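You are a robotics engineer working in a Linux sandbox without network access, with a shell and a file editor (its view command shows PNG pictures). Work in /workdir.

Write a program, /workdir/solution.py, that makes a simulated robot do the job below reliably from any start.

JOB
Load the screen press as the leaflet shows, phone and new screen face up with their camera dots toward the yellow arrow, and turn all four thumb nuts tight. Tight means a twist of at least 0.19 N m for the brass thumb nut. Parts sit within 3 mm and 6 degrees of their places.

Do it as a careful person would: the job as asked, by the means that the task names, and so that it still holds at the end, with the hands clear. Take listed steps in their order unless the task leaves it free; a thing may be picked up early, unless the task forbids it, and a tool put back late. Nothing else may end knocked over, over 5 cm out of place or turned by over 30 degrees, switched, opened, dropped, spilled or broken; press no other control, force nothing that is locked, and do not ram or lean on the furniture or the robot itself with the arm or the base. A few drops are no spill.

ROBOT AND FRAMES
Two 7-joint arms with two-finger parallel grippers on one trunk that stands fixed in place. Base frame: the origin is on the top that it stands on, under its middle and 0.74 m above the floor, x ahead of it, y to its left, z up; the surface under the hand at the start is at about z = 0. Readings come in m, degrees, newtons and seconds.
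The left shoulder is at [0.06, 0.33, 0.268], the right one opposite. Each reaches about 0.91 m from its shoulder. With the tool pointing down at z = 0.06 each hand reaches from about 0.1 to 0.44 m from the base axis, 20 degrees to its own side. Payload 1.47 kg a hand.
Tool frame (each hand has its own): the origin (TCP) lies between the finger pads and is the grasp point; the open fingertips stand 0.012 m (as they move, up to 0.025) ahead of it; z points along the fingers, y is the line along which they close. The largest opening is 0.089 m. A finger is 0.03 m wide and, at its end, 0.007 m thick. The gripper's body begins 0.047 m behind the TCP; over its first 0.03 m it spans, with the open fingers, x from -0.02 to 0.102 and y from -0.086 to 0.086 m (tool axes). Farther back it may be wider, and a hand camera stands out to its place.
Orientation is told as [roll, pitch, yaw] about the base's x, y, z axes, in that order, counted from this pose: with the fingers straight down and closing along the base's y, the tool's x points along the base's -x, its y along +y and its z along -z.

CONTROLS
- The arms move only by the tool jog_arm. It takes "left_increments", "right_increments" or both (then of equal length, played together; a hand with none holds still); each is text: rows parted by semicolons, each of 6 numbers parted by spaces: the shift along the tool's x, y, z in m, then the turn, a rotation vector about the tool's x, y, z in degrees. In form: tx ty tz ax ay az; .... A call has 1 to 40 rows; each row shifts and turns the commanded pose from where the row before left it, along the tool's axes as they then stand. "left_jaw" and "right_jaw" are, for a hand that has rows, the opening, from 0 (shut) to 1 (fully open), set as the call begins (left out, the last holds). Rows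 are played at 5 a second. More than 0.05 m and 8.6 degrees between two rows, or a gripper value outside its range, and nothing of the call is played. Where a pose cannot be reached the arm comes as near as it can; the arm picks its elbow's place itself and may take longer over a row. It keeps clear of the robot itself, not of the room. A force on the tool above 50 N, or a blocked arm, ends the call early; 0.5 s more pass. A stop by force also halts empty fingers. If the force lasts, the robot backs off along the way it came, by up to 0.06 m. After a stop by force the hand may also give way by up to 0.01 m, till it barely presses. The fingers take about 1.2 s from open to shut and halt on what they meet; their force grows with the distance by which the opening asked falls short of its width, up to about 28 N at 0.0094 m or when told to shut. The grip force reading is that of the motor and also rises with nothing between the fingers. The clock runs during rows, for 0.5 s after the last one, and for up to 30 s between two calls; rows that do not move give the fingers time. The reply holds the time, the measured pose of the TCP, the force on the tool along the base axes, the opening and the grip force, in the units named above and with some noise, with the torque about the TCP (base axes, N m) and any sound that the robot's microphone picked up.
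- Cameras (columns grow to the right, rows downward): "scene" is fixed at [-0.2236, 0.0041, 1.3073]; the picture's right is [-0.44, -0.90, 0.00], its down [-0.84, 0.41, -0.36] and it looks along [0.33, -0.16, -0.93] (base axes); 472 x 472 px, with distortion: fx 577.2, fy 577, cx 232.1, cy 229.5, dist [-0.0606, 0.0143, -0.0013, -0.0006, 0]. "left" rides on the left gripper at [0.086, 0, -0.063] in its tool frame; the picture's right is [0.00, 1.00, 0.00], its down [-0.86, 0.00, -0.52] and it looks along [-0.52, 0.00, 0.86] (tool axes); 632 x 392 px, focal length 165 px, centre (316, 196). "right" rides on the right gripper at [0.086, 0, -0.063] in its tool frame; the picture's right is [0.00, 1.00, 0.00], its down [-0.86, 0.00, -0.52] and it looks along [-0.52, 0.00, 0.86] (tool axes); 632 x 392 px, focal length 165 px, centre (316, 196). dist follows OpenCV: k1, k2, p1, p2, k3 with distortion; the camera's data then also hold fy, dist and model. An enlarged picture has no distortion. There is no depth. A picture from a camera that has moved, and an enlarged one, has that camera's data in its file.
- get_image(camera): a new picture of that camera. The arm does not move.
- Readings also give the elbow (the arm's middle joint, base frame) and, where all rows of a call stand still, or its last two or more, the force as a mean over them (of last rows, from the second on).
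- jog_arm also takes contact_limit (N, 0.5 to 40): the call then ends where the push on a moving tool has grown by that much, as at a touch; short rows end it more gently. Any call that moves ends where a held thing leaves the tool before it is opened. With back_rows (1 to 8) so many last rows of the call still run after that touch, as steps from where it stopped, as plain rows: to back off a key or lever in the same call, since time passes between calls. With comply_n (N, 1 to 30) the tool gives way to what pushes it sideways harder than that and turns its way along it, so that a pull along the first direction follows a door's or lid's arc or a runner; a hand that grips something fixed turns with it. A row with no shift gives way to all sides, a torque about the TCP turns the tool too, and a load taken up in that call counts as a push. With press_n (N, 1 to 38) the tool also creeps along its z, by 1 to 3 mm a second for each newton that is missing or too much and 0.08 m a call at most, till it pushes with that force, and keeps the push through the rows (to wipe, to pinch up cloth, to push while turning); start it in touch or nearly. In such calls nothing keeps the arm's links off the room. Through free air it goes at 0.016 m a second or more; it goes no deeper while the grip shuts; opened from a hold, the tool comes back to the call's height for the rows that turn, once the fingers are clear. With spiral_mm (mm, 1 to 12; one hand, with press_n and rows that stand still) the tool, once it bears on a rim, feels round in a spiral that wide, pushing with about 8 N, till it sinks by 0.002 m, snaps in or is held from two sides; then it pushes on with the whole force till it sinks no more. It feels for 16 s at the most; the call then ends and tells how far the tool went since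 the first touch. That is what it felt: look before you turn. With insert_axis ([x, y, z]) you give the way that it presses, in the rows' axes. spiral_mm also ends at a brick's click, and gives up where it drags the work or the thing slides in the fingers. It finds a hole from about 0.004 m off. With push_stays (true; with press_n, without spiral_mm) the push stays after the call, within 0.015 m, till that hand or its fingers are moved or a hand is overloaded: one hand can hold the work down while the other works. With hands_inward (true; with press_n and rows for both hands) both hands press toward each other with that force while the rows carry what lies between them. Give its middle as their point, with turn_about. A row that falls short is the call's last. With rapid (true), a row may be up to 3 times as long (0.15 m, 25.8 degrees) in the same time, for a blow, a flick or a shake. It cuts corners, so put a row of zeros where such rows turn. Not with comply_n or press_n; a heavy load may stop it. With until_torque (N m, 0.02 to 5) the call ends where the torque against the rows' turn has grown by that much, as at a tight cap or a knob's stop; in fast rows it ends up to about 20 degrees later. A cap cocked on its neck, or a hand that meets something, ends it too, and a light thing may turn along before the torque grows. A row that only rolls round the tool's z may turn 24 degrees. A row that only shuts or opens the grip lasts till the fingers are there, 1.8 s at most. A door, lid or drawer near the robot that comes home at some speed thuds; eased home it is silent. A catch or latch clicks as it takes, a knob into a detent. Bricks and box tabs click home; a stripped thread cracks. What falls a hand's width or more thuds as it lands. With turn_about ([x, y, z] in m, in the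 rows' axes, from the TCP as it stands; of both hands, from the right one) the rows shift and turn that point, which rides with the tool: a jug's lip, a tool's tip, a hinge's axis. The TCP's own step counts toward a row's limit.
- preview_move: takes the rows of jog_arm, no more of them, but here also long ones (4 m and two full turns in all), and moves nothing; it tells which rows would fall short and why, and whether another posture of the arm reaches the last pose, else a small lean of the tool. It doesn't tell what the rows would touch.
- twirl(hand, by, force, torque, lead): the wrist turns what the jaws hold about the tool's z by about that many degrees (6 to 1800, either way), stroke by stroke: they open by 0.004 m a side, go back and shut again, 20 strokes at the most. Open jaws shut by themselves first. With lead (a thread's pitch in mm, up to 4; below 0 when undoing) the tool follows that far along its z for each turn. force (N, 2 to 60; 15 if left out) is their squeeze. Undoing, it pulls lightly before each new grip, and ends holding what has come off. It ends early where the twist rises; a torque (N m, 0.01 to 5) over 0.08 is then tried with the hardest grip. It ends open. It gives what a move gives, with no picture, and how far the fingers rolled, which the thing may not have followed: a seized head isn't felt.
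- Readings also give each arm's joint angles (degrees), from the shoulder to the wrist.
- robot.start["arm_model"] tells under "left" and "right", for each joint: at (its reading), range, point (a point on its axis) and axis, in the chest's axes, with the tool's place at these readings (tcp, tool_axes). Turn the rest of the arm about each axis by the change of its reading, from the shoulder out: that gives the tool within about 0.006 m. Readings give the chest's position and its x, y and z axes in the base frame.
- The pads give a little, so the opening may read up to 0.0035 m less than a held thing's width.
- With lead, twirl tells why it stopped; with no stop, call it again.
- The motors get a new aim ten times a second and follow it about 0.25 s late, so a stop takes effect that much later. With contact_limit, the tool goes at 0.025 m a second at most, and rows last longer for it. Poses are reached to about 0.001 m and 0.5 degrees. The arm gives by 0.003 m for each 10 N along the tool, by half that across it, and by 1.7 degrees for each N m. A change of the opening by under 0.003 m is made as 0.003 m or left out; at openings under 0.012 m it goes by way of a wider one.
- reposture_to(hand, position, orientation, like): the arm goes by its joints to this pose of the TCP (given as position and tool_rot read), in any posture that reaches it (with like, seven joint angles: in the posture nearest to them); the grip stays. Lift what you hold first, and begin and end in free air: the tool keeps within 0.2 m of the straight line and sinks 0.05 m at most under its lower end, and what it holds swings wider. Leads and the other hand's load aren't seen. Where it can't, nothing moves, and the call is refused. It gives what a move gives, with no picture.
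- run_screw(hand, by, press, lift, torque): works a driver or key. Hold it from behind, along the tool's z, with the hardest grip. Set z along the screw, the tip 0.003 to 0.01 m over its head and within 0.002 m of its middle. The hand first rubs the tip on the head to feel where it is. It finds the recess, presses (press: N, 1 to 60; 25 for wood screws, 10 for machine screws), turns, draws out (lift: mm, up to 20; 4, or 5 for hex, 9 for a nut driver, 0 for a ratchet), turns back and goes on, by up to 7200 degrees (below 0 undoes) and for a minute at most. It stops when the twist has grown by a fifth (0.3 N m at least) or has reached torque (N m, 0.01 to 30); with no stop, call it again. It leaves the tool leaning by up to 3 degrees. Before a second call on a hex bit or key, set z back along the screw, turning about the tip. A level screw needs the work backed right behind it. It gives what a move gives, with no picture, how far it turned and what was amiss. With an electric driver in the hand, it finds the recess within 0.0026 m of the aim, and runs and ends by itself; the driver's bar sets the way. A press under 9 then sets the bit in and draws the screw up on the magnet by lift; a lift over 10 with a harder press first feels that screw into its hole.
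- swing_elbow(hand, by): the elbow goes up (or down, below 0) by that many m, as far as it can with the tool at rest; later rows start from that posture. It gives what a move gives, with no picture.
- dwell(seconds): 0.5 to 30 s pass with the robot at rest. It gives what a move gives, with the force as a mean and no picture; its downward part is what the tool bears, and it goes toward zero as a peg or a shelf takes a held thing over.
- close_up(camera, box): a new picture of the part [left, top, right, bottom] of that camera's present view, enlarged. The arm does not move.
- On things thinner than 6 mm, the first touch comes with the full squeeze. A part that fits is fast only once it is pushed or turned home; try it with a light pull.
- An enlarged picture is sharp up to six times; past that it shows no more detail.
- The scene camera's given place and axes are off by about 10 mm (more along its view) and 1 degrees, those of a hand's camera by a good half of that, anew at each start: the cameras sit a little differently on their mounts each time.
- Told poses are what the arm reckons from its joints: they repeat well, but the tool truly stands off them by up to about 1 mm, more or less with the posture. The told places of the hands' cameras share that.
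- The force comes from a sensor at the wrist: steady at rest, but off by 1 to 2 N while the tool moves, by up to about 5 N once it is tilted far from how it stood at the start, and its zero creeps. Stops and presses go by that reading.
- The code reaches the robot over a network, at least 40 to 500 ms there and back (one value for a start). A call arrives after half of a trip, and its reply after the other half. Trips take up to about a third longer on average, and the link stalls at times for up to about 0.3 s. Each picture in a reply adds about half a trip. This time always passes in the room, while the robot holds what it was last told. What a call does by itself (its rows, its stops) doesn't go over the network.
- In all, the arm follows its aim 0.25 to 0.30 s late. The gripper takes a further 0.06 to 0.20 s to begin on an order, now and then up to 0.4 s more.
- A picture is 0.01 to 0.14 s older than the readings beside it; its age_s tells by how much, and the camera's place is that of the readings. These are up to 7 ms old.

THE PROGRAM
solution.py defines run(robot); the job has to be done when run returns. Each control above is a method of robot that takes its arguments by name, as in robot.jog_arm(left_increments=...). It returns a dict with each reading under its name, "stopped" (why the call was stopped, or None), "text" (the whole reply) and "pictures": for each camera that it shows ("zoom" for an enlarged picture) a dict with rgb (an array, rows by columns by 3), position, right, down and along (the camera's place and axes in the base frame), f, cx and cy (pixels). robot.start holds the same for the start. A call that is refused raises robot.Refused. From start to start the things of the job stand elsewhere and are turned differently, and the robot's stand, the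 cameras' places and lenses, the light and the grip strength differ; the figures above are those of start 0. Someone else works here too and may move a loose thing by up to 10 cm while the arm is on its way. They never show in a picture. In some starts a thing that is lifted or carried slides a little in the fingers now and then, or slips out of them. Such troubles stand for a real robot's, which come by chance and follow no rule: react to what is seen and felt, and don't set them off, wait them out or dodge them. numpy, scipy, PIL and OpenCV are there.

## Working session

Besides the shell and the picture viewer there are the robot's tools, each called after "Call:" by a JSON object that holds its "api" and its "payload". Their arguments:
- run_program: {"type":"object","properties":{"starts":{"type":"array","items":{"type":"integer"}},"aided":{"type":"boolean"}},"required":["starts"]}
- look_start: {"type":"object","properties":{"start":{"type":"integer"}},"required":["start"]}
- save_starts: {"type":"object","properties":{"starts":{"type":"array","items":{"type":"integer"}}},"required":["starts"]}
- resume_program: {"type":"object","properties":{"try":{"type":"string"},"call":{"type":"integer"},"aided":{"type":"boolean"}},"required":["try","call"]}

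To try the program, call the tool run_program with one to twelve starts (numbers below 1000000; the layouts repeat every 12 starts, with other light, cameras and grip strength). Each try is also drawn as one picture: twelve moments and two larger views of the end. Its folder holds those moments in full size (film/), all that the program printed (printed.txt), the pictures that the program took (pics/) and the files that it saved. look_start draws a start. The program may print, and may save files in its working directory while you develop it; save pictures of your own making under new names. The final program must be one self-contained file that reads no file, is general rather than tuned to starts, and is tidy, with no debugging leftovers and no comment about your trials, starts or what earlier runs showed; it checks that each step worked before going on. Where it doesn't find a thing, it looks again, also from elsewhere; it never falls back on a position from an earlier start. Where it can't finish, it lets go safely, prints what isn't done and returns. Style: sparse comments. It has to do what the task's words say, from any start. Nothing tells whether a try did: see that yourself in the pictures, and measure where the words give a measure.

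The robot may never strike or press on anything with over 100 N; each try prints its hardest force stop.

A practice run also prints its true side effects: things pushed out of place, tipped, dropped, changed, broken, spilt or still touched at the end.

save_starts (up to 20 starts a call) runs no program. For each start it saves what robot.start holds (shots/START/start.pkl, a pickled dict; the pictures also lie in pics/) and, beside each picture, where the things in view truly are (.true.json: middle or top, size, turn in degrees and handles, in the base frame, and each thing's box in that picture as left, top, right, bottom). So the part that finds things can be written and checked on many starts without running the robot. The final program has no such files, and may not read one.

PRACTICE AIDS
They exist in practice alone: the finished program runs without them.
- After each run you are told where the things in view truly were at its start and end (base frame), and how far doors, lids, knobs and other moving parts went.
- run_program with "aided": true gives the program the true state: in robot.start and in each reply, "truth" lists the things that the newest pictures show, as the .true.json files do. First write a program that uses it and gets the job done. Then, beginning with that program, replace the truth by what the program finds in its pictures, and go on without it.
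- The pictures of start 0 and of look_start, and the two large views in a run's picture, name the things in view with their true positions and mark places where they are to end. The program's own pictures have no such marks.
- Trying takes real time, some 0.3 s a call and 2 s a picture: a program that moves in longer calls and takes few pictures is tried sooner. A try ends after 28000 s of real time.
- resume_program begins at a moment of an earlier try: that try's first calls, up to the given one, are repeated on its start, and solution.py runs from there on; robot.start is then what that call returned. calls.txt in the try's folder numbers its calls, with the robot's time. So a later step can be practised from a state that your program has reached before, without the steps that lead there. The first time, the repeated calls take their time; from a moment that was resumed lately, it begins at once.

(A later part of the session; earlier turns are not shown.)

```bash
cd /workdir; cat src/d_find.py src/dev.py; cat dev/ed.py dev/data.py dev/state.py dev/t23.py dev/fake.py
```

```text
# ---------------------------------------------------------------- finding things

class Plan:
    """A picture laid flat at the height z, in which the outlines of flat shapes are sought."""

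    def __init__(self, view, z, cell, reach=.33):
        x, y = (np.arange(c - reach, c + reach, cell) for c in view.p[:2])
        self.P = np.dstack([*np.meshgrid(x, y, indexing='ij'), np.full((len(x), len(y)), z)])
        self.cell, self.seen = cell, view.sees(self.P)
        tones = cv2.GaussianBlur(view.sample(view.pixel(self.P)), (0, 0), .6)
        self.slopes = [g * self.seen[..., None] * 3 for g in np.gradient(tones, axis=(0, 1))]

    def edge(self, outward, signed):
        """How clear an edge across this direction is; a signed one has to be lighter inside."""
        (x, y), (a, b) = self.slopes, outward[:2].astype(np.float32)
        if signed:
            return np.clip((-(x[..., 0] * a + y[..., 0] * b) - .5 * np.abs(x[..., 0] * b - y[..., 0] * a)) / .4, -1, 1)
        along, across = (np.sqrt(np.einsum('ijk,ijk->ij', g, g)) for g in (x * a + y * b, x * b - y * a))
        return np.clip((along - across) / .2, 0, 1)

    def score(self, sides, signed):
        """For each place, the mean clearness along sides given as (points, outward direction)."""
        total = np.zeros(self.seen.shape, np.float32)
        for points, outward in sides:
            edge = self.edge(outward, signed)
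            for i, j in np.rint(points[:, :2] / self.cell).astype(int):
                total += np.roll(edge, (-i, -j), (0, 1))
        return total / sum(len(points) for points, _ in sides)

    def peaks(self, score, least, apart):
        tops = (score >= cv2.dilate(score, np.ones((int(apart / self.cell) * 2 + 1,) * 2))) & (score > least) & self.seen
        return sorted(zip(*np.nonzero(tops)), key=lambda k: -score[k])

    def rectangles(self, length, width, signed, step, least):
        """Middle and heading of each likely rectangle."""
        scores = []
        for angle in range(0, 180, step):
            along, across = level(angle), level(angle + 90)
            spread = np.linspace(-.38, .38, 9)[:, None]
            sides = [(s * width / 2 * across + spread * length * along, s * across) for s in (-1, 1)]
            sides += [(s * length / 2 * along + spread[::2] * width * across, s * along) for s in (-1, 1)]
            scores.append(self.score(sides if signed else [(np.r_[a[0], b[0]], a[1]) for a, b in (sides[:2], sides[2:])], signed))
        return [(self.P[k], step * np.argmax([score[k] for score in scores]))
                for k in self.peaks(np.max(scores, 0), least, width / 8)[:24]]

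    def washers(self, outer, inner):
        ways = circle(1, count=12)
        sides = [(np.array([outer * way, -inner * way]), way) for way in ways]
        return [self.P[k] for k in self.peaks(self.score(sides, True), .4, outer)[:12]]


def lying(kind, p, angle):
    return Part(kind, np.r_[p[:2], kind.width / 2], turn(UP, angle) @ turn([0, 1, 0], 90))


def standing(kind, p, angle=0):
    return Part(kind, np.r_[p[:2], kind.rest + kind.height / 2], turn(UP, angle))


def face(view, part):
    """Tones from all over a part."""
    kind = part.kind
    P = part.at(np.concatenate([kind.hull[::3] * share for share in (.3, .55, .8)]))
    return view.sample(view.pixel(P[view.sees(P)])) if view.sees(P).any() else np.zeros((1, 3))


def shows_label(view, part):
    x, y, hue = part.kind.label
    P = part.at(np.r_[circle(.002), circle(.004)] + [x, y, part.kind.height / 2])
    return has_hue(view.sample(view.pixel(P)), hue, .25).mean() > .35


def looks_right(view, part):
    """Whether the colours inside a part's outline are those of its kind."""
    kind, tones = part.kind, face(view, part)
    if kind.hue is not None:
        return has_hue(tones, kind.hue, .55 if kind is NUT else .45).mean() > .5
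    if (np.linalg.norm(tones[:, 1:], axis=1) < .27).mean() < .7:
        return False
    if kind is PLATE:
        return not any(shows_label(view, Part(other, part.p, part.R @ turn(UP, a))) for other in (PHONE, SCREEN) for a in (0, 180))
    return kind is SLEEVE or shows_label(view, part)


def guesses(view, kinds, fallen):
    """Rough poses of parts; with `fallen`, also of round ones on their sides."""
    for kind in kinds:
        if kind.hue is not None:
            for p, length, width, angle in blobs(view, kind.hue, kind.rest + kind.height / 2):
                if .5 * kind.length < length < 1.4 * kind.length + 1.5 * kind.height and width > .35 * kind.width:
                    yield standing(kind, p, angle)
                    if fallen and kind in (PEG, NUT):
                        p = view.point(view.pixel(p), kind.width / 2)
                        yield from (lying(kind, p, angle + a) for a in ((0, 180) if kind is PEG else (90,)))
    if SLEEVE in kinds:
        yield from (standing(SLEEVE, p) for p in Plan(view, SLEEVE.height, .0012).washers(.007, .0035))
        if fallen:
            yield from (lying(SLEEVE, *at) for at in Plan(view, .007, .0015).rectangles(.026, .014, True, 15, .5))
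    sheets = [kind for kind in kinds if kind in (PHONE, SCREEN, PLATE)]
    if sheets:
        for p, angle in Plan(view, .018, .002).rectangles(.124, .058, False, 3, .5):
            yield from (standing(kind, p, angle + a) for kind in sheets for a in ((0, 180) if kind.label else (0,)))


def refine(part, views, reach=.003, fallen=False):
    """The part fitted to several views at once, on whichever support suits them best."""
    kind = part.kind
    feet = (0, TRAY) if not kind.rest else (0, TRAY, RISER) if fallen else (RISER,)
    starts = [Part(kind, views[0].point(views[0].pixel(part.p), part.p[2] + foot - part.foot), part.R) for foot in feet]
    return max((fit(start, views, reach, (.004, .004, .0005, 0, 0, .1)) for start in starts), key=lambda p: p.match)


def in_sight(view, part, room, known):
    ray = view.point(view.pixel(part.p) + np.zeros((16, 1)), np.linspace(part.p[2], CLUTTER, 16)[:, None])
    return (view.sees(part.at(part.kind.hull[::5])).mean() > .7 and room.shows(view.p, part.p)
            and all(room.column_distance(part.p * [1, 1, 0], name) > .004 for name in SHOULDER)
            and all(other.distance(ray).min() > 0 for other in known))


def recognise(views, room, kinds, known, fallen=False):
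    """The parts of these kinds that the views show, beside the known ones."""
    rough = []
    for view in views:
        for guess in guesses(view, kinds, fallen):
            if in_sight(view, guess, room, known) and (guess.kind.hue is not None or looks_right(view, guess)):
                part = fit(guess, [view], .004, (.006, .006, .002, 0, 0, .2))
                if part.match > .5 and looks_right(view, part):
                    rough.append((part, view))
    fine = []
    for part, view in sorted(rough, key=lambda pair: -pair[0].match):
        if not any(other.kind is part.kind and np.linalg.norm(other.p - part.p) < .003
                   and other.upright == part.upright for other in fine):
            others = [v for v in views if v is not view and in_sight(v, part, room, known)]
            others.sort(key=lambda v: np.linalg.norm(v.p - part.p))
            fits = [refine(part, [view, other], .004, fallen) for other in others[:2]] or [refine(part, [view], .003, fallen)]
            fine.append(max(fits, key=lambda p: p.match))
    chosen = []
    for part in sorted(fine, key=lambda p: p.kind.round + .3 * (p.kind is PLATE) - p.match):
        spare = part.kind.round or sum(other.kind is part.kind for other in chosen) < part.kind.count
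        if spare and part.match > .5 and not any(part.covers(other) for other in chosen + known):
            chosen.append(part)
    return chosen


def find_leaflet(views):
    """The middle of the leaflet's foot, and the heading that faces it; or None."""
    half, found = Room.LEAFLET_WIDTH / 2, []
    rise = Room.LEAFLET_HEIGHT / 2 / math.sin(math.radians(Room.LEAFLET_SLOPE))
    card = Kind('leaflet', 1, slab(2 * rise, 2 * half, .001, 0))
    card.tint = LIGHT
    for view in views:
        plan = Plan(view, 0, .003, .55)
        for angle in range(-16, 17, 2):
            ahead, side = level(angle), level(angle + 90)
            score = plan.score([(np.linspace(-half, half, 60)[:, None] * side, -ahead)], True)
            R = turn(UP, angle) @ turn([0, 1, 0], -Room.LEAFLET_SLOPE)
            found += [(score[k], Part(card, plan.P[k] + rise * R[:, 0], R)) for k in plan.peaks(score, .55, .03)[:1]]
    found = [fit(part, views, .015, (.02, .02, 0, 0, 0, .05)) for _, part in sorted(found, key=lambda f: -f[0])[:4]]
    best = max(found, key=lambda part: part.match, default=None)
    log('leaflet', best and (best.at([-rise, 0, 0]), heading(best.R[:, 0]), best.match))  #DEV
    find_leaflet.best = best  #DEV
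    if best and best.match > .25:
        return best.at([-rise, 0, 0]), heading(best.R[:, 0]), half


import pickle, time, types, sys, base64, zlib
REFUSAL = 60
np.set_printoptions(precision=4, suppress=True, linewidth=200)
def log(*a): print(*a, flush=True)
KEPT, SNAPS, TAG, CALLS, STATE = [], {}, [''], [0], None
def keep(view):
    if TAG[0] is not None: KEPT.append(dict(n=len(KEPT), call=CALLS[0], tag=TAG[0], arm=view.eye.arm.name, rgb=cv2.imencode('.png', view.rgb)[1].tobytes(), f=view.f, centre=view.centre, told=view.told, tool=(*view.tool, view.opening), offset=view.eye.offset.copy(), truth=getattr(view.eye, 'truth', None), q=view.eye.arm.q))
def dump():
    pickle.dump(KEPT, open('views.pkl', 'wb')); pickle.dump(SNAPS, open('snaps.pkl', 'wb'))
class Counted:
    def __init__(s, robot):
        s.robot, s.Refused, s.start = robot, robot.Refused, robot.start
        if STATE: s.start = dict(pickle.loads(zlib.decompress(base64.b85decode(STATE)))['start'], **{k: v for k, v in robot.start.items() if k != 'pictures'})
    def __getattr__(s, name):
        def call(**k):
            CALLS[0] += 1
            r = getattr(s.robot, name)(**k)
            if r.get('stopped') and 'as was asked' not in r['stopped'] and 'spiral_mm' not in k and name != 'twirl': log('STOP', CALLS[0], name, r['stopped'][:200])
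            for l in r['text'].split('\n'):
                if 'sound' in l or 'heard' in l or 'microphone' in l: log('SOUND', CALLS[0], l[:120])
            return r
        return call
def pack(p): return p and (p.kind.name, p.p, p.R, p.match)
def unpack(t):
    if t: p = Part({k.name: k for k in KINDS + (PRESS,)}[t[0]], t[1], t[2]); p.match = t[3]; return p
def snapshot(job):
    start = {'pictures': {}}
    for a in job.arms:
        pic = job.robot.start['pictures'][a.name]
        start.update({k: v for k, v in a.reply.items() if k.startswith(a.name)})
        start['pictures'][a.name] = dict(pic, rgb=np.zeros_like(pic['rgb'][:1, :1]))
    SNAPS[CALLS[0]] = dict(start=start, n=len(job.fitted), loose=[pack(p) for p in job.loose], leaflet=job.room.leaflet, last=job.last, call=CALLS[0],
        arms=[dict(press=pack(a.press), jaw=a.jaw, eye={k: v for k, v in vars(a.eye).items() if k not in ('arm', 'truth')}) for a in job.arms])
def restore(job):
    if not STATE: return False
    s = pickle.loads(zlib.decompress(base64.b85decode(STATE)))
    job.fitted, job.todo = job.todo[:s['n']], job.todo[s['n']:]
    job.loose, job.room.leaflet, job.last, CALLS[0] = [unpack(p) for p in s['loose']], s['leaflet'], s['last'], s['call']
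    for a, d in zip(job.arms, s['arms']): a.press, a.jaw = unpack(d['press']), d['jaw']; vars(a.eye).update(d['eye'])
    for k in s['views']:
        p, R = k['told']
        v = View(dict(rgb=cv2.imdecode(np.frombuffer(k['rgb'], np.uint8), 1), f=k['f'], cx=k['centre'][0] + .5, cy=k['centre'][1] + .5, position=p, right=R[:, 0], down=R[:, 1], along=R[:, 2]), getattr(job, k['arm']).eye)
        KEPT[-1]['tag'] = 'survey'; job.overview.append(v)
    return True
A,B,C,D,J=['/workdir/src/'+x+'.py' for x in 'a_motion b_camera c_parts d_find e_job'.split()]
def sub(f,a,b,n=1):
    s=open(f).read(); assert s.count(a)>=1,(f,a); open(f,'w').write(s.replace(a,b) if n==0 else s.replace(a,b,n))
def between(f,a,b,new):
    s=open(f).read(); i=s.index(a); j=s.index(b,i) if b else len(s); open(f,'w').write(s[:i]+new+s[j:])
exec(open('/workdir/dev/fake.py').read())
from PIL import Image
def keep(v): pass
def load(run, cal=False):
    d=glob.glob(f'/workdir/runs/{run}')[0] if glob.glob(f'/workdir/runs/{run}') else glob.glob(f'/workdir/runs/*_start{run}')[-1]
    K=pickle.load(open(d+'/views.pkl','rb'))
    eyes={n:types.SimpleNamespace(offset=np.zeros(6),gains=np.ones(3,np.float32),arm=types.SimpleNamespace(name=n),axes=None,place=None) for n in ('left','right')}
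    V=[]
    for k in K:
        e=eyes[k['arm']]; e.arm.p,e.arm.R,e.arm.opening=k['tool']
        if cal: e.offset=K[[i for i,j in enumerate(K) if j['arm']==k['arm']][-1]]['offset']
        p,R=k['told']; e.axes=e.arm.R.T@R; e.place=(p-e.arm.p)@e.arm.R
        v=View(dict(rgb=cv2.imdecode(np.frombuffer(k['rgb'],np.uint8),1),f=k['f'],cx=k['centre'][0]+.5,cy=k['centre'][1]+.5,position=p,right=R[:,0],down=R[:,1],along=R[:,2]),e)
        v.tag,v.truth,v.n,v.arm,v.q=k['tag'],k['truth'],k['n'],k['arm'],k['q']; V.append(v)
    for n in eyes:
        S=[v for v in V if v.arm==n and v.tag=="survey"]
        if S: balance(eyes[n],S[:4])
    return V,eyes
def board(ims,name,cols=2,scale=1,labels=None):
    ims=[np.ascontiguousarray(np.clip(i,0,255).astype(np.uint8)) for i in ims]
    ims=[cv2.cvtColor(i,cv2.COLOR_GRAY2RGB) if i.ndim==2 else i for i in ims]
    if scale!=1: ims=[cv2.resize(i,None,fx=scale,fy=scale,interpolation=cv2.INTER_AREA if scale<1 else cv2.INTER_CUBIC) for i in ims]
    h=max(i.shape[0] for i in ims); w=max(i.shape[1] for i in ims)
    W=np.zeros((h*((len(ims)+cols-1)//cols),w*cols,3),np.uint8)
    for k,i in enumerate(ims):
        if labels: cv2.putText(i,str(labels[k]),(3,12),0,.4,(255,255,0),1)
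        W[h*(k//cols):h*(k//cols)+i.shape[0],w*(k%cols):w*(k%cols)+i.shape[1]]=i
    Image.fromarray(W).save('/workdir/v/'+name+'.png')
def overlay(v,part,margin=.006,size=200,cols=((0,255,0),)):
    parts=part if isinstance(part,list) else [part]
    uv=v.pixel(parts[0].at(parts[0].kind.hull)); c=(uv.min(0)+uv.max(0))/2; r=np.ptp(uv,axis=0).max()/2+margin/v.grain(parts[0].p); k=size/2/r
    M=np.array([[k,0,size/2-k*c[0]],[0,k,size/2-k*c[1]]]); im=cv2.warpAffine(v.rgb,M,(size,size),flags=cv2.INTER_CUBIC)
    im=(255*(im/255.)**.7).astype(np.uint8)
    for part,col in zip(parts,cols):
        for P,t in part.edges():
            pts,_=outline(v,part.at(P),48)
            for q in v.pixel(pts)@M[:,:2].T+M[:,2]: cv2.circle(im,tuple((q*16).astype(int)),10,col,-1,cv2.LINE_AA,4)
    return im
def loadc(s):
    V,eyes=load(f'01[23]_start{s}'); C=pickle.load(open('/workdir/dev/cal.pkl','rb'))
    for n in eyes: eyes[n].offset=C[s,n][0]
    for v in V: v.correct()
    return V,{n:Part(PRESS,*C[s,n][1:]) for n in eyes}
BY={'mat':MAT,'body':PHONE,'screen':SCREEN,'pad':PAD,'plate':PLATE,'bar':BAR,'peg':PEG,'sleeve':SLEEVE,'nut':NUT,'token':TOKEN}
def true_part(t):
    k=BY[t['name'].split()[-1]]
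    return Part(k,np.r_[t['centre'][:2],t['foot_top_z'][0]+k.height/2],turn(UP,t['yaw']+90*(t['size'][1]>.1)))
def ortho(v,part,z,hx,hy,cell):
    X,Y=np.meshgrid(np.arange(-hx,hx,cell),np.arange(hy,-hy,-cell)); uv=v.pixel(part.at(np.dstack([X,Y,0*X+z]))).astype(np.float32)
    return cv2.remap(v.rgb,uv,None,cv2.INTER_CUBIC)
def visits(V):
    for a,b in zip(V,V[1:]):
        if a.tag.startswith('hover') and b.tag.startswith('near'):
            T=[t for t in a.truth if t['name']==a.tag[6:]]
            t=min(T,key=lambda t:np.linalg.norm(t['centre']-a.tool[0]),default=None)
            if t and np.linalg.norm((t['centre']-a.tool[0])[:2])<.004: yield a,b,true_part(t)
import pickle,sys,base64,zlib,cv2,numpy as np
d='/workdir/runs/'+sys.argv[1]; S=pickle.load(open(d+'/snaps.pkl','rb'))
if len(sys.argv)<3: print({c:s['n'] for c,s in S.items()}); sys.exit()
s=S[int(sys.argv[2])]
s['views']=[dict(k,truth=None,rgb=cv2.imencode('.jpg',cv2.imdecode(np.frombuffer(k['rgb'],np.uint8),1))[1].tobytes()) for k in pickle.load(open(d+'/views.pkl','rb')) if k['tag']=='survey']
open('/tmp/state.py','w').write('STATE = %r\n'%base64.b85encode(zlib.compress(pickle.dumps(s))))
exec(open('dev/data.py').read())
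V,E=load(sys.argv[1],True)
S=[v for v in V if any(v.tag.startswith(t) for t in sys.argv[2].split(','))]
S=S[int(sys.argv[3]):int(sys.argv[4])]
board([(255*(v.rgb/255.)**.7) for v in S],'a',3,.666,[str(v.n)+' '+v.tag for v in S])
import pickle,time,sys,json,glob
for f in sorted(glob.glob('/workdir/src/[a-z]_*.py'))+['/workdir/src/dev.py']: exec(compile(open(f).read(),f,'exec'))
class Fake:
    class Refused(Exception): pass
    verbose=False
    def __init__(s,i): s.start=pickle.load(open(f'/workdir/shots/{i}/start.pkl','rb')); s.st=dict(s.start); s.n=0
    def reposture_to(s,hand,position,orientation,like):
        s.n+=1
        if s.verbose: print('   ',hand,np.round(position,3),np.round(orientation),np.round(like))
        s.st.update({hand+'_position':position,hand+'_tool_rot':orientation,hand+'_joint angles':like}); return dict(s.st)
def setq(A,q):
    p,R,_=forward(A.name,np.array(q,float))
    A.read(A.robot.reposture_to(A.name,p[0].tolist(),Rotation.from_matrix(R[0]*[-1,1,-1]).as_euler('xyz',degrees=True),list(q)))
def arms(i=0):
    rb=Fake(i); room=Room(); L,R=Arm(rb,'left',room),Arm(rb,'right',room); L.other,R.other=R,L
    return rb,room,L,R
```

View /workdir/start0/pics/000_scene.png

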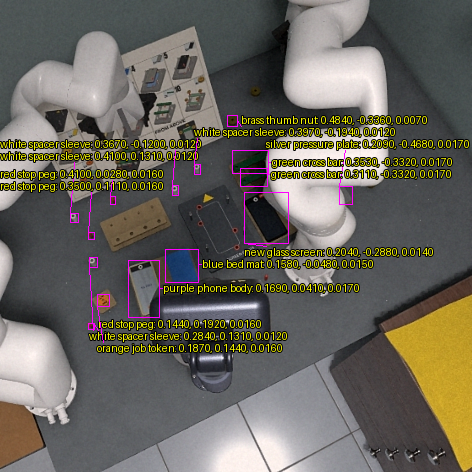

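```bash
cd /workdir/runs; ls; ls 030_start37; grep -n -E "TROUBLE|STOP|SOUND|LOST|aside|Not done" 030_start*/printed.txt | cut -c1-170 | awk -F: '{k=$1":"$3 $4; if (k!=p) print; p=k}' | cut -c10- | head -120
```

```text
002_start1
003_start0
004_start0
005_start0
006_start0
007_start0
008_start0
009_start0
010_start0
011_start1
012_start12
012_start13
012_start14
012_start15
012_start16
012_start17
013_start18
013_start19
013_start20
013_start21
013_start22
013_start23
014_start18
015_start6
016_start27
017_start27
018_start27
019_start27
020_start27
021_start27
022_start27
023_start27
024_start27
025_start27
026_start25
026_start27
027_start27
028_start27
029_start27
030_start36
030_start37
030_start38
030_start39
030_start40
030_start41
030_start42
030_start43
030_start44
030_start45
030_start46
030_start47
calls.txt
film
film.png
pics
printed.txt
snaps.pkl
solution.py
views.pkl
36/printed.txt:11:TROUBLE the right arm is refused its way
36/printed.txt:67:  aside [ 0.38 -0.24  0.  ] [ 0.2 -0.8 -0.7]
36/printed.txt:234:TROUBLE the fingers do not close on the thumb nut
36/printed.txt:283:  aside [ 0.38 -0.18  0.  ] [ 0.4  0.2 -0.5]
37/printed.txt:103:TROUBLE the pressure plate does not go in
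37/printed.txt:108:  aside [0.26 0.1  0.  ] [ 0.1  0.7 12.9]
37/printed.txt:224:TROUBLE the fingers meet something beside the thumb nut
38/printed.txt:96:STOP 403 reposture_to stopped (right hand): the held thing left the tool; the commanded pose is now the measured one
38/printed.txt:97:SOUND 403 heard: thud
38/printed.txt:99:TROUBLE stopped (right hand): the held thing left the tool; the commanded pose is now the measured one
38/printed.txt:100:LOST cushion pad [ 0.3148 -0.4329  0.2894]
38/printed.txt:102:TROUBLE no way to grip the cushion pad
38/printed.txt:117:Not done: the cushion pad does not go in
39/printed.txt:186:  aside [ 0.38 -0.18  0.  ] [-0.1  0.1 -0.5]
39/printed.txt:199:  aside [0.26 0.02 0.  ] [ 0.3  0.4 -0.8]
39/printed.txt:202:STOP 836 reposture_to stopped (right hand): the force on the tool passed its limit at 50 N (the readings are from after the stop); the command
39/printed.txt:204:TROUBLE stopped (right hand): the force on the tool passed its limit at 50 N (the readings are from after the stop); the commanded pose is now
39/printed.txt:211:TROUBLE the fingers meet something beside the thumb nut
39/printed.txt:232:  aside [0.26 0.08 0.  ] [-0.3 -0.1  1.6]
40/printed.txt:193:STOP 767 jog_arm stopped in row 5 (right hand): the held thing left the tool; the commanded pose is now the measured one
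40/printed.txt:194:TROUBLE stopped in row 5 (right hand): the held thing left the tool; the commanded pose is now the measured one
40/printed.txt:195:LOST thumb nut [ 0.0795 -0.5028  0.1127]
40/printed.txt:197:TROUBLE no way to grip the thumb nut
40/printed.txt:214:Not done: the thumb nut does not go in
41/printed.txt:23:TROUBLE the right arm is refused its way
41/printed.txt:150:TROUBLE no way to seat the white sleeve
41/printed.txt:151:  aside [ 0.38 -0.18  0.  ] [ 0.7 -0.7 -0.6]
41/printed.txt:190:STOP 751 jog_arm stopped in row 6 (right hand): the held thing left the tool; the commanded pose is now the measured one
41/printed.txt:191:TROUBLE stopped in row 6 (right hand): the held thing left the tool; the commanded pose is now the measured one
41/printed.txt:192:LOST thumb nut [ 0.3042 -0.5846  0.125 ]
41/printed.txt:242:TROUBLE the right arm is refused its way
41/printed.txt:291:  aside [ 0.38 -0.18  0.  ] [ 1.1 -0.7 -0.1]
42/printed.txt:84:STOP 382 reposture_to stopped (right hand): the held thing left the tool; the commanded pose is now the measured one
42/printed.txt:85:SOUND 382 heard: thud
42/printed.txt:87:TROUBLE stopped (right hand): the held thing left the tool; the commanded pose is now the measured one
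42/printed.txt:88:LOST cushion pad [ 0.3329 -0.3479  0.2659]
42/printed.txt:103:Not done: no cushion pad is to be found
43/printed.txt:11:TROUBLE the right arm is refused its way
43/printed.txt:31:  aside [ 0.3  -0.28  0.  ] [ 0.7 -0.6 -0.3]
43/printed.txt:146:  aside [ 0.3  -0.28  0.  ] [ 0.5 -0.3  0.1]
43/printed.txt:202:TROUBLE the thumb nut has moved
43/printed.txt:204:TROUBLE the thumb nut is not where it was
43/printed.txt:270:TROUBLE the right arm is refused its way
44/printed.txt:132:TROUBLE no way to seat the white sleeve
44/printed.txt:137:  aside [ 0.26 -0.06  0.  ] [ 0.6 -0.3 -0.7]
44/printed.txt:190:TROUBLE the thumb nut has moved
44/printed.txt:192:TROUBLE the thumb nut is not where it was
44/printed.txt:230:TROUBLE no way to grip the thumb nut
44/printed.txt:249:Not done: the thumb nut does not go in
45/printed.txt:166:TROUBLE the fingers do not close on the thumb nut
45/printed.txt:168:TROUBLE the thumb nut is not where it was
45/printed.txt:197:TROUBLE the fingers meet something beside the thumb nut
46/printed.txt:12:TROUBLE the right arm is refused its way
46/printed.txt:64:  aside [ 0.38 -0.12  0.  ] [0.6 0.4 0.2]
46/printed.txt:167:TROUBLE no way to grip the white sleeve
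46/printed.txt:186:Not done: the white sleeve does not go in
47/printed.txt:194:TROUBLE the right arm is refused its way
47/printed.txt:285:Not done: the thumb nut does not go in
```

```bash
cd /workdir/runs; grep -n -A26 "^pressure plate" 030_start37/printed.txt | cut -c1-170 | head -75
```

```text
84:pressure plate [ 0.194 -0.472  0.017] 0.95 call 383
85-  seen right [ 0.1941 -0.4722  0.0167] [-0.3 -0.  -0.4] 0.83 2
86-  near 1 0 True [-0.1  0.1  0.1] 0.9 [-0.1  0.1  0.1] 0.84 [ 15.  -7. -57. 154. 169. -30. 148.]
87-   held [ 0.69 -0.56 -0.43] [ 0.  -0.5 -0.1] 0.64 0.0581
88-   held [-1.84 -0.63  2.72] [-0.   0.4 -0.1] 0.87 0.0581
89-refused right [ 53. -24. -55. 119. 160. -76. 165.] [ -62.   19.  117.  144.  156.  -48. -107.] [ 0.233 -0.172  0.125] it found no way there; nothing moved
90-refused right [ 53. -24. -55. 119. 160. -76. 165.] [ -5.  -2.  31. 132. 158. -62.  29.] [ 0.321 -0.31   0.193] it found no way there; nothing moved
91-refused right [  2.  -2.  24. 132. 158. -62.  29.] [ -62.   19.  117.  144.  156.  -48. -107.] [ 0.233 -0.172  0.125] it found no way there; nothing moved
92-refused right [-29.   8.  69. 138. 157. -54. -40.] [ -62.   19.  117.  144.  156.  -48. -107.] [ 0.233 -0.172  0.125] it found no way there; nothing moved
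93-   held [-2.33 -0.57  2.91] [-0.   0.2 -0.1] 0.87 0.0581
94-   lower [0.53 0.04 2.73] [ 0.2 -0.2  0. ]
95-   held [ 0.55 -0.59  2.46] [ 0.  -0.9 -0.1] 0.84 0.0581
96-   lower [ 0.73 -0.52  2.73] [0.4 0.3 0.2]
97-   held [-2.46 -0.59  2.79] [ 0.  -0.1 -0.1] 0.87 0.0581
98-   lower [-0.47 -0.29  2.33] [ 0.1 -0.   0.4]
99-   held [ 0.64 -0.57  2.23] [ 0.  -0.8 -0.1] 0.83 0.0581
100-   lower [ 0.03 -0.26  2.23] [ 0.1 -0.4  0.4]
101-   held [ 0.55 -0.63  2.2 ] [ 0.  -0.9 -0.2] 0.83 0.0581
102-   lower [ 0.13 -0.02  2.03] [-0.1  0.4  0.3]
103-TROUBLE the pressure plate does not go in
104-refused right [ -21.   20.   72.  119.  157.  -56. -103.] [ 58.  -4.   2. 134.  -0.  51.  60.] [0.267 0.033 0.159] it found no way there; nothing moved
105-refused right [ -21.   20.   72.  119.  157.  -56. -103.] [ 19.   8.  37. 127.  78.  -3. -21.] [0.456 0.099 0.218] it found no way there; nothing moved
106-refused right [  0.  14.  53. 122. 119. -29. -63.] [ 19.   8.  37. 127.  78.  -3. -21.] [0.456 0.099 0.218] it found no way there; nothing moved
107-refused right [ 19.   8.  37. 127.  78.  -3. -20.] [ 58.  -4.   2. 134.  -0.  51.  60.] [0.267 0.033 0.159] it found no way there; nothing moved
108-  aside [0.26 0.1  0.  ] [ 0.1  0.7 12.9]
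109:pressure plate [0.26  0.1   0.004] 1.0 call 497
110-  seen left [0.2591 0.1005 0.004 ] [-0.9  0.5  0. ] 0.56 2
111-  near 0 0 True [-0.3 -1.4  1.8] 0.61 [-0.1  0.   0.1] 0.52 [ 48.  -8.   1. 163.   0.  26.  49.]
112-   held [-0.76 -0.21  0.87] [-0.  -0.8 -0.4] 0.39 0.0581
113-   held [1.02 0.2  0.29] [-0.   1.   0.8] 0.36 0.0581
114-   held [-1.12  0.38 -0.27] [ 0.  -2.1 -0.7] 0.37 0.0581
115-   lower [-0.15  0.42 -0.3 ] [ 0.1 -0.1  0.4]
116-  seated -180 [  70.   25.    1.  114.   -1.   41. -108.]
117-  check [-0.   1.2  0.3] 0.93 t 778.4
118-white sleeve [ 0.388 -0.187  0.013] 0.94 call 534
119-  seen right [ 0.388  -0.1877  0.0125] [ 0.3 -1.  -0. ] 0.93 2
120-  near 105 0 True [ 0.   0.1 -0.1] 0.8 [ 0.  -0.  -0.1] 0.89 [-19.  31.  56. 122. 143. -45. 135.]
121-   held [-0.41 -0.59  0.03] [ 0.   0.4 -0. ] 0.78 0.014
122-   held [-0.69 -0.51  0.27] [0.  0.4 0. ] 0.77 0.014
123-refused right [-20.  19.  71. 120. 158. -56. 126.] [ 88. -27. -35. 157. 160. -48. 147.] [ 0.188 -0.222  0.125] it found no way there; nothing moved
124-   held [-0.78 -0.63  0.27] [0.  0.3 0. ] 0.89 0.014
125-   lower [ 0.93 -0.25 46.85] [-0.2 -0.1  0.1]
126-   spiral [-0.67 -0.25 -0.85] [ 0.1 -0.5  1.9]  it sank and bears again, or is held from two sides; the com
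127-  seated 103 [ 86. -10. -39. 160. 166. -29. 136.]
128-  check [0.3 0.2 0.2] 0.74 t 841.6
129-white sleeve [0.4   0.088 0.012] 0.95 call 578
130-  seen left [0.3994 0.0878 0.0132] [-0.2 -0.5  0.8] 0.91 2
131-  near -60 0 True [ 0.   0.2 -0.6] 0.89 [ 0.   0.  -0.3] 0.89 [ 32.   7.   3. 140.  -1.  33. -23.]
132-   held [0.3  0.21 0.84] [ 0.   0.2 -0. ] 0.79 0.0136
133-   held [0.25 0.24 0.91] [ 0.   0.4 -0. ] 0.81 0.0136
134-   held [-0.05  0.19  1.08] [-0. -0.  0.] 0.81 0.0136
135-   lower [ 0.15 -0.26 47.31] [-0.1  0.1 -0.2]
```

```bash
cd /workdir/runs; sed -n 832,838p 030_start39/calls.txt | cut -c1-260; sed -n 196,212p 030_start39/printed.txt | cut -c1-200; echo; sed -n 80,97p 030_start38/printed.txt | cut -c1-150;  sed -n 76,85p 030_start42/printed.txt | cut -c1-150
```

```text
832 1414.0 s reposture_to
833 1415.4 s jog_arm
834 1419.7 s reposture_to
835 1419.7 s preview_move
836 1419.8 s close_up
837 1422.2 s reposture_to
838 1422.3 s close_up
refused right [-20.  19.  70. 119. 158. -56.  48.] [ 20.   8.  35. 129.  79.  -6.  74.] [0.456 0.075 0.197] it found no way there; nothing moved
refused right [ -2.  14.  55. 125. 117. -32.  62.] [ 20.   8.  35. 129.  79.  -6.  74.] [0.456 0.075 0.197] it found no way there; nothing moved
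refused right [ 21.   8.  35. 129.  82.  -6.  71.] [ 60.  -4.   0. 140.   0.  44. 101.] [0.26  0.02  0.125] it found no way there; nothing moved
  aside [0.26 0.02 0.  ] [ 0.3  0.4 -0.8]
thumb nut [ 0.349 -0.449  0.007] 0.86 call 826
  seen right [ 0.3539 -0.4474  0.0113] [5.1 1.1 4.7] 0.9 2
STOP 836 reposture_to stopped (right hand): the force on the tool passed its limit at 50 N (the readings are from after the stop); the commanded pose is now the measured one
other posture right [ -88.   25.   81.  128.  149.  -52. -168.] [-38.8  -6.5  42.1 151.   65.4  -1.8 -95. ]
TROUBLE stopped (right hand): the force on the tool passed its limit at 50 N (the readings are from after the stop); the commanded pose is now the measured one
thumb nut [ 0.354 -0.447  0.011] 0.9 call 836
  seen right [ 0.3541 -0.4477  0.0118] [ 0.2 -0.3  0.5] 0.75 2
  seen right [ 0.3538 -0.4475  0.0113] [-0.4  0.3 -0.5] 0.73 2
  seen right [ 0.354  -0.4478  0.012 ] [ 0.3 -0.3  0.6] 0.74 2
  seen right [ 0.3538 -0.4477  0.0115] [-0.2  0.1 -0.4] 0.73 2
  near 0 0 False [0.7 0.1 0.4] 0.87 [ 0.   0.1 -0.3] 0.77 [ -79.   35.   73.  134.  131.  -46. -151.]
TROUBLE the fingers meet something beside the thumb nut
thumb nut [ 0.354 -0.448  0.012] 0.73 call 875

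refused right [  48.  -33.  -28.  162.  160.  -50. -141.] [ 48. -33. -28. 162. 160. -50. -61.] [ 0.197 -0.318  0.125] it found no way there; nothing m
  seen right [ 0.1965 -0.3183  0.0143] [-0.7 -0.3  1.1] 0.9 2
  near -1 0 True [-0.9 -0.2 -0.3] 0.86 [-0.1 -0.1  0.4] 0.84 [  52.  -18.  -36.  167.  159.  -30. -142.]
   held [-1.17 -0.56  0.72] [0.  0.3 0.6] 0.88 0.058
   held [-1.5  -0.64  1.16] [0.  0.2 0.7] 0.85 0.058
refused right [  55.  -31.  -35.  159.  157.  -49. -140.] [ -20.   20.   71.  119.  157.  -56. -140.] [ 0.325 -0.116  0.16 ] it found no way there; no
   held [-1.63 -0.7   1.56] [0.1 0.3 0.7] 0.87 0.058
   lower [0.24 0.49 1.4 ] [-0.   0.1 -0.9]
  seated 0 [-30.  19.  85. 150. 144. -34. -95.]
  check [-0.2 -1.5 -0.4] 0.89 t 572.2
cushion pad [ 0.195 -0.408  0.014] 0.81 call 379
  seen right [ 0.1949 -0.4088  0.0155] [-0.5 -0.5  1.3] 0.82 2
  near -1 0 True [-0.3 -0.2 -0.1] 0.85 [-0.  -0.1  0.3] 0.82 [  43.  -24.  -56.  165.  143.  -34. -158.]
   held [-2.63 -0.27 -0.8 ] [0.  0.8 0.9] 0.82 0.0585
   held [-3.7  -0.35  1.27] [-0.   0.8  0.6] 0.75 0.058
refused right [  58.  -26.  -58.  119.  157.  -77. -153.] [-60.  22. 116. 145. 153. -48.  76.] [ 0.233 -0.173  0.125] it found no way there; nothing m
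STOP 403 reposture_to stopped (right hand): the held thing left the tool; the commanded pose is now the measured one
SOUND 403 heard: thud
  seated 0 [-28.  18.  82. 149. 147. -33. -98.]
  check [-0.   1.  -0.3] 0.91 t 542.3
cushion pad [ 0.194 -0.388  0.015] 0.76 call 355
  seen right [ 0.1935 -0.388   0.0161] [-0.6  0.1  0.8] 0.79 2
  near 3 0 True [-0.7  0.2 -0.4] 0.78 [-0.3  0.1  0.1] 0.77 [  48.  -27.  -53.  168.  142.  -35. -152.]
   held [-1.69  0.55  0.2 ] [0.1 0.5 0.3] 0.72 0.0581
   held [-2.35  0.56  2.38] [ 0.1 -0.  -0.2] 0.75 0.0581
refused right [  59.  -27.  -58.  119.  156.  -78. -150.] [-62.  19. 117. 144. 156. -47.  73.] [ 0.232 -0.171  0.125] it found no way there; nothing m
STOP 382 reposture_to stopped (right hand): the held thing left the tool; the commanded pose is now the measured one
SOUND 382 heard: thud
```

```bash
cd /workdir/runs; sed -n 850,932p 030_start41/calls.txt | cut -c1-60 | awk '{printf "%s | ", $0} NR%2==0{print ""}'; sed -n 205,245p 030_start41/printed.txt | cut -c1-130
```

```text
850 1880.1 s reposture_to | 851 1885.7 s reposture_to | 
852 1888.2 s reposture_to | 853 1889.9 s reposture_to | 
854 1891.3 s reposture_to | 855 1893.9 s jog_arm | 
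856 1897.7 s reposture_to | 857 1902.2 s reposture_to | 
858 1905.0 s reposture_to | 859 1907.0 s reposture_to | 
860 1908.6 s reposture_to | 861 1911.8 s jog_arm | 
862 1916.2 s reposture_to | 863 1920.8 s reposture_to | 
864 1923.6 s reposture_to | 865 1925.7 s reposture_to | 
866 1927.2 s reposture_to | 867 1930.4 s jog_arm | 
868 1933.8 s reposture_to | 869 1941.1 s reposture_to | 
870 1942.5 s jog_arm | 871 1942.7 s preview_move | 
872 1942.8 s close_up | 873 1945.3 s reposture_to | 
874 1945.5 s close_up | 875 1950.7 s reposture_to | 
876 1956.2 s jog_arm | 877 1959.9 s reposture_to | 
878 1960.1 s preview_move | 879 1960.2 s close_up | 
880 1962.8 s reposture_to | 881 1962.9 s close_up | 
882 1967.7 s reposture_to | 883 1973.4 s jog_arm | 
884 1977.2 s reposture_to | 885 1977.3 s preview_move | 
886 1977.4 s close_up | 887 1979.9 s reposture_to | 
888 1980.1 s close_up | 889 1985.1 s reposture_to | 
890 1990.0 s jog_arm | 891 1991.1 s reposture_to | 
892 1994.8 s reposture_to | 893 1995.0 s preview_move | 
894 1995.1 s close_up | 895 1997.6 s reposture_to | 
896 1997.7 s close_up | 897 1999.2 s jog_arm | 
898 2001.6 s reposture_to | 899 2001.8 s preview_move | 
900 2003.5 s jog_arm | 901 2003.6 s close_up | 
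902 2005.0 s jog_arm | 903 2006.3 s jog_arm | 
904 2007.5 s jog_arm | 905 2009.1 s jog_arm | 
906 2010.4 s jog_arm | 907 2011.7 s jog_arm | 
908 2012.9 s jog_arm | 909 2014.2 s jog_arm | 
910 2016.3 s jog_arm | 911 2016.4 s close_up | 
912 2018.4 s jog_arm | 913 2018.6 s close_up | 
914 2019.9 s jog_arm | 915 2021.9 s reposture_to | 
916 2025.0 s reposture_to | 917 2026.7 s reposture_to | 
918 2028.0 s reposture_to | 919 2029.9 s reposture_to | 
920 2032.1 s reposture_to | 921 2032.2 s preview_move | 
922 2033.9 s jog_arm | 923 2035.3 s jog_arm | 
924 2037.0 s jog_arm | 925 2038.9 s jog_arm | 
926 2042.0 s reposture_to | 927 2047.4 s reposture_to | 
928 2048.5 s reposture_to | 929 2050.0 s jog_arm | 
930 2050.1 s preview_move | 931 2050.3 s close_up | 
932 2052.8 s reposture_to |    twirl [ 0.1862 -0.2228  0.0811] [ 56. -14. -16. 158. 177. -35. 174.] ['fingers rolled: 3.0', 'strokes: 3', 'stopped: the arm ha
   twirl [ 0.1862 -0.2229  0.0812] [ 57. -14. -17. 158. 176. -35. 174.] ['fingers rolled: 3.0', 'strokes: 3', 'stopped: the arm ha
   twirl [ 0.1865 -0.2231  0.0819] [ 58. -14. -19. 158. 177. -35. 174.] ['fingers rolled: 3.0', 'strokes: 3', 'stopped: the arm ha
   twirl [ 0.1867 -0.2232  0.082 ] [ 58. -14. -20. 158. 176. -35. 174.] ['fingers rolled: 3.0', 'strokes: 3', 'stopped: the arm ha
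   twirl [ 0.1868 -0.2232  0.0822] [ 59. -14. -21. 158. 176. -35. 174.] ['fingers rolled: 3.0', 'strokes: 3', 'stopped: the arm ha
   twirl [ 0.187  -0.2232  0.0821] [ 60. -14. -23. 158. 177. -35. 174.] ['fingers rolled: 3.0', 'strokes: 3', 'stopped: the arm ha
  check [-2.  -2.2  0.7] 0.83 t 1473.3
thumb nut [ 0.454 -0.409  0.006] 0.88 call 802
  seen right [ 0.4538 -0.4094  0.0063] [-0.6 -0.5 -0.2] 0.76 2
  near -60 0 True [ 0.7 -0.3  0.5] 0.89 [ 0.2  0.1 -0.1] 0.75 [-48.  40.  52. 111. 139. -50. -94.]
   held [-1.17 -1.31 -0.27] [0.  0.2 0. ] 0.89 0.0267
   held [-1.98 -1.26  0.36] [-0.  -0.2 -0. ] 0.9 0.0267
   held [-1.76 -1.2   0.21] [0.  0.5 0. ] 0.75 0.0267
   lower [0.69 0.11 7.47] [-0.6 -0.3  0.3]
   spiral [-0.61  0.01 -0.83] [-2.  -2.8  7.3]  it sank and bears again, or is held from two sides; the com
  seated -98 [-56.  28.  99. 148. 138. -45.  -4.]
   twirl [ 0.278  -0.2203  0.0828] [-47.   2.  75. 143. 176. -36. 174.] ['fingers rolled: 201.0', 'strokes: 7', 'stopped: the arm 
   twirl [ 0.2773 -0.2211  0.0817] [-44.   2.  72. 143. 176. -36. 175.] ['fingers rolled: 200.0', 'strokes: 7', 'stopped: the arm 
   twirl [ 0.2773 -0.2211  0.0816] [-44.   2.  72. 143. 176. -36. 175.] ['fingers rolled: 2.0', 'strokes: 5', 'stopped: the arm ha
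   twirl [ 0.2772 -0.2212  0.0815] [-43.   2.  72. 143. 176. -36. 175.] ['fingers rolled: 2.0', 'strokes: 5', 'stopped: the arm ha
   twirl [ 0.2771 -0.2212  0.0814] [-43.   2.  72. 144. 176. -36. 175.] ['fingers rolled: 2.0', 'strokes: 5', 'stopped: the arm ha
   twirl [ 0.2771 -0.2212  0.0813] [-43.   2.  71. 144. 176. -36. 175.] ['fingers rolled: 2.0', 'strokes: 5', 'stopped: the arm ha
   twirl [ 0.2771 -0.2212  0.0812] [-43.   2.  71. 144. 176. -36. 176.] ['fingers rolled: 2.0', 'strokes: 5', 'stopped: the arm ha
   twirl [ 0.2767 -0.2214  0.0808] [-43.   3.  71. 144. 176. -36. 176.] ['fingers rolled: 2.0', 'strokes: 5', 'stopped: the arm ha
   twirl [ 0.2767 -0.2214  0.0807] [-43.   2.  71. 144. 176. -36. 176.] ['fingers rolled: 2.0', 'strokes: 5', 'stopped: the arm ha
   twirl [ 0.2766 -0.2214  0.0806] [-43.   3.  71. 144. 176. -36. 176.] ['fingers rolled: 2.0', 'strokes: 5', 'stopped: the arm ha
  check [-2.6 -2.2  1.2] 0.69 t 1817.3
thumb nut [ 0.08  -0.217  0.006] 0.83 call 851
refused right [ 42. -22. -70. 116. 158. -73. 160.] [ -42.   30.  135.  158.  159.  -54. -142.] [ 0.084 -0.202  0.125] it found no 
refused right [  2.   4.  30. 137. 159. -64.   8.] [ -42.   30.  135.  158.  159.  -54. -142.] [ 0.084 -0.202  0.125] it found no 
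refused right [-21.  18.  84. 148. 158. -60. -65.] [ -42.   30.  135.  158.  159.  -54. -142.] [ 0.084 -0.202  0.125] it found no 
refused right [-21.  18.  84. 148. 158. -60. -65.] [ -31.   24.  110.  153.  159.  -57. -104.] [ 0.116 -0.214  0.115] it found no 
refused right [-25.  24.  97. 151. 156. -59. -81.] [ -31.   24.  110.  153.  159.  -57. -104.] [ 0.116 -0.214  0.115] it found no 
refused right [-25.  24.  97. 151. 156. -59. -81.] [-28.  24. 103. 152. 157. -58. -93.] [ 0.127 -0.218  0.113] it found no way the
refused right [ -44.   26.   98.  140.  150.  -72. -100.] [ -42.   30.  135.  158.  159.  -54. -142.] [ 0.084 -0.202  0.125] it fo
refused right [ -44.   26.   98.  140.  150.  -72. -100.] [ -43.   28.  117.  149.  154.  -63. -121.] [ 0.157 -0.205  0.145] it fo
refused right [ -42.   30.  107.  145.  150.  -69. -107.] [ -43.   28.  117.  149.  154.  -63. -121.] [ 0.157 -0.205  0.145] it fo
TROUBLE the right arm is refused its way
thumb nut [ 0.08  -0.217  0.006] 0.83 call 867
refused right [ 44. -25. -70. 116. 156. -74.  73.] [ -39.   29.  136.  158.  159.  -54. -153.] [ 0.08  -0.202  0.125] it found no 
refused right [ 18.   2.  18. 137. 158. -64. -41.] [ -39.   29.  136.  158.  159.  -54. -153.] [ 0.08  -0.202  0.125] it found no 
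```

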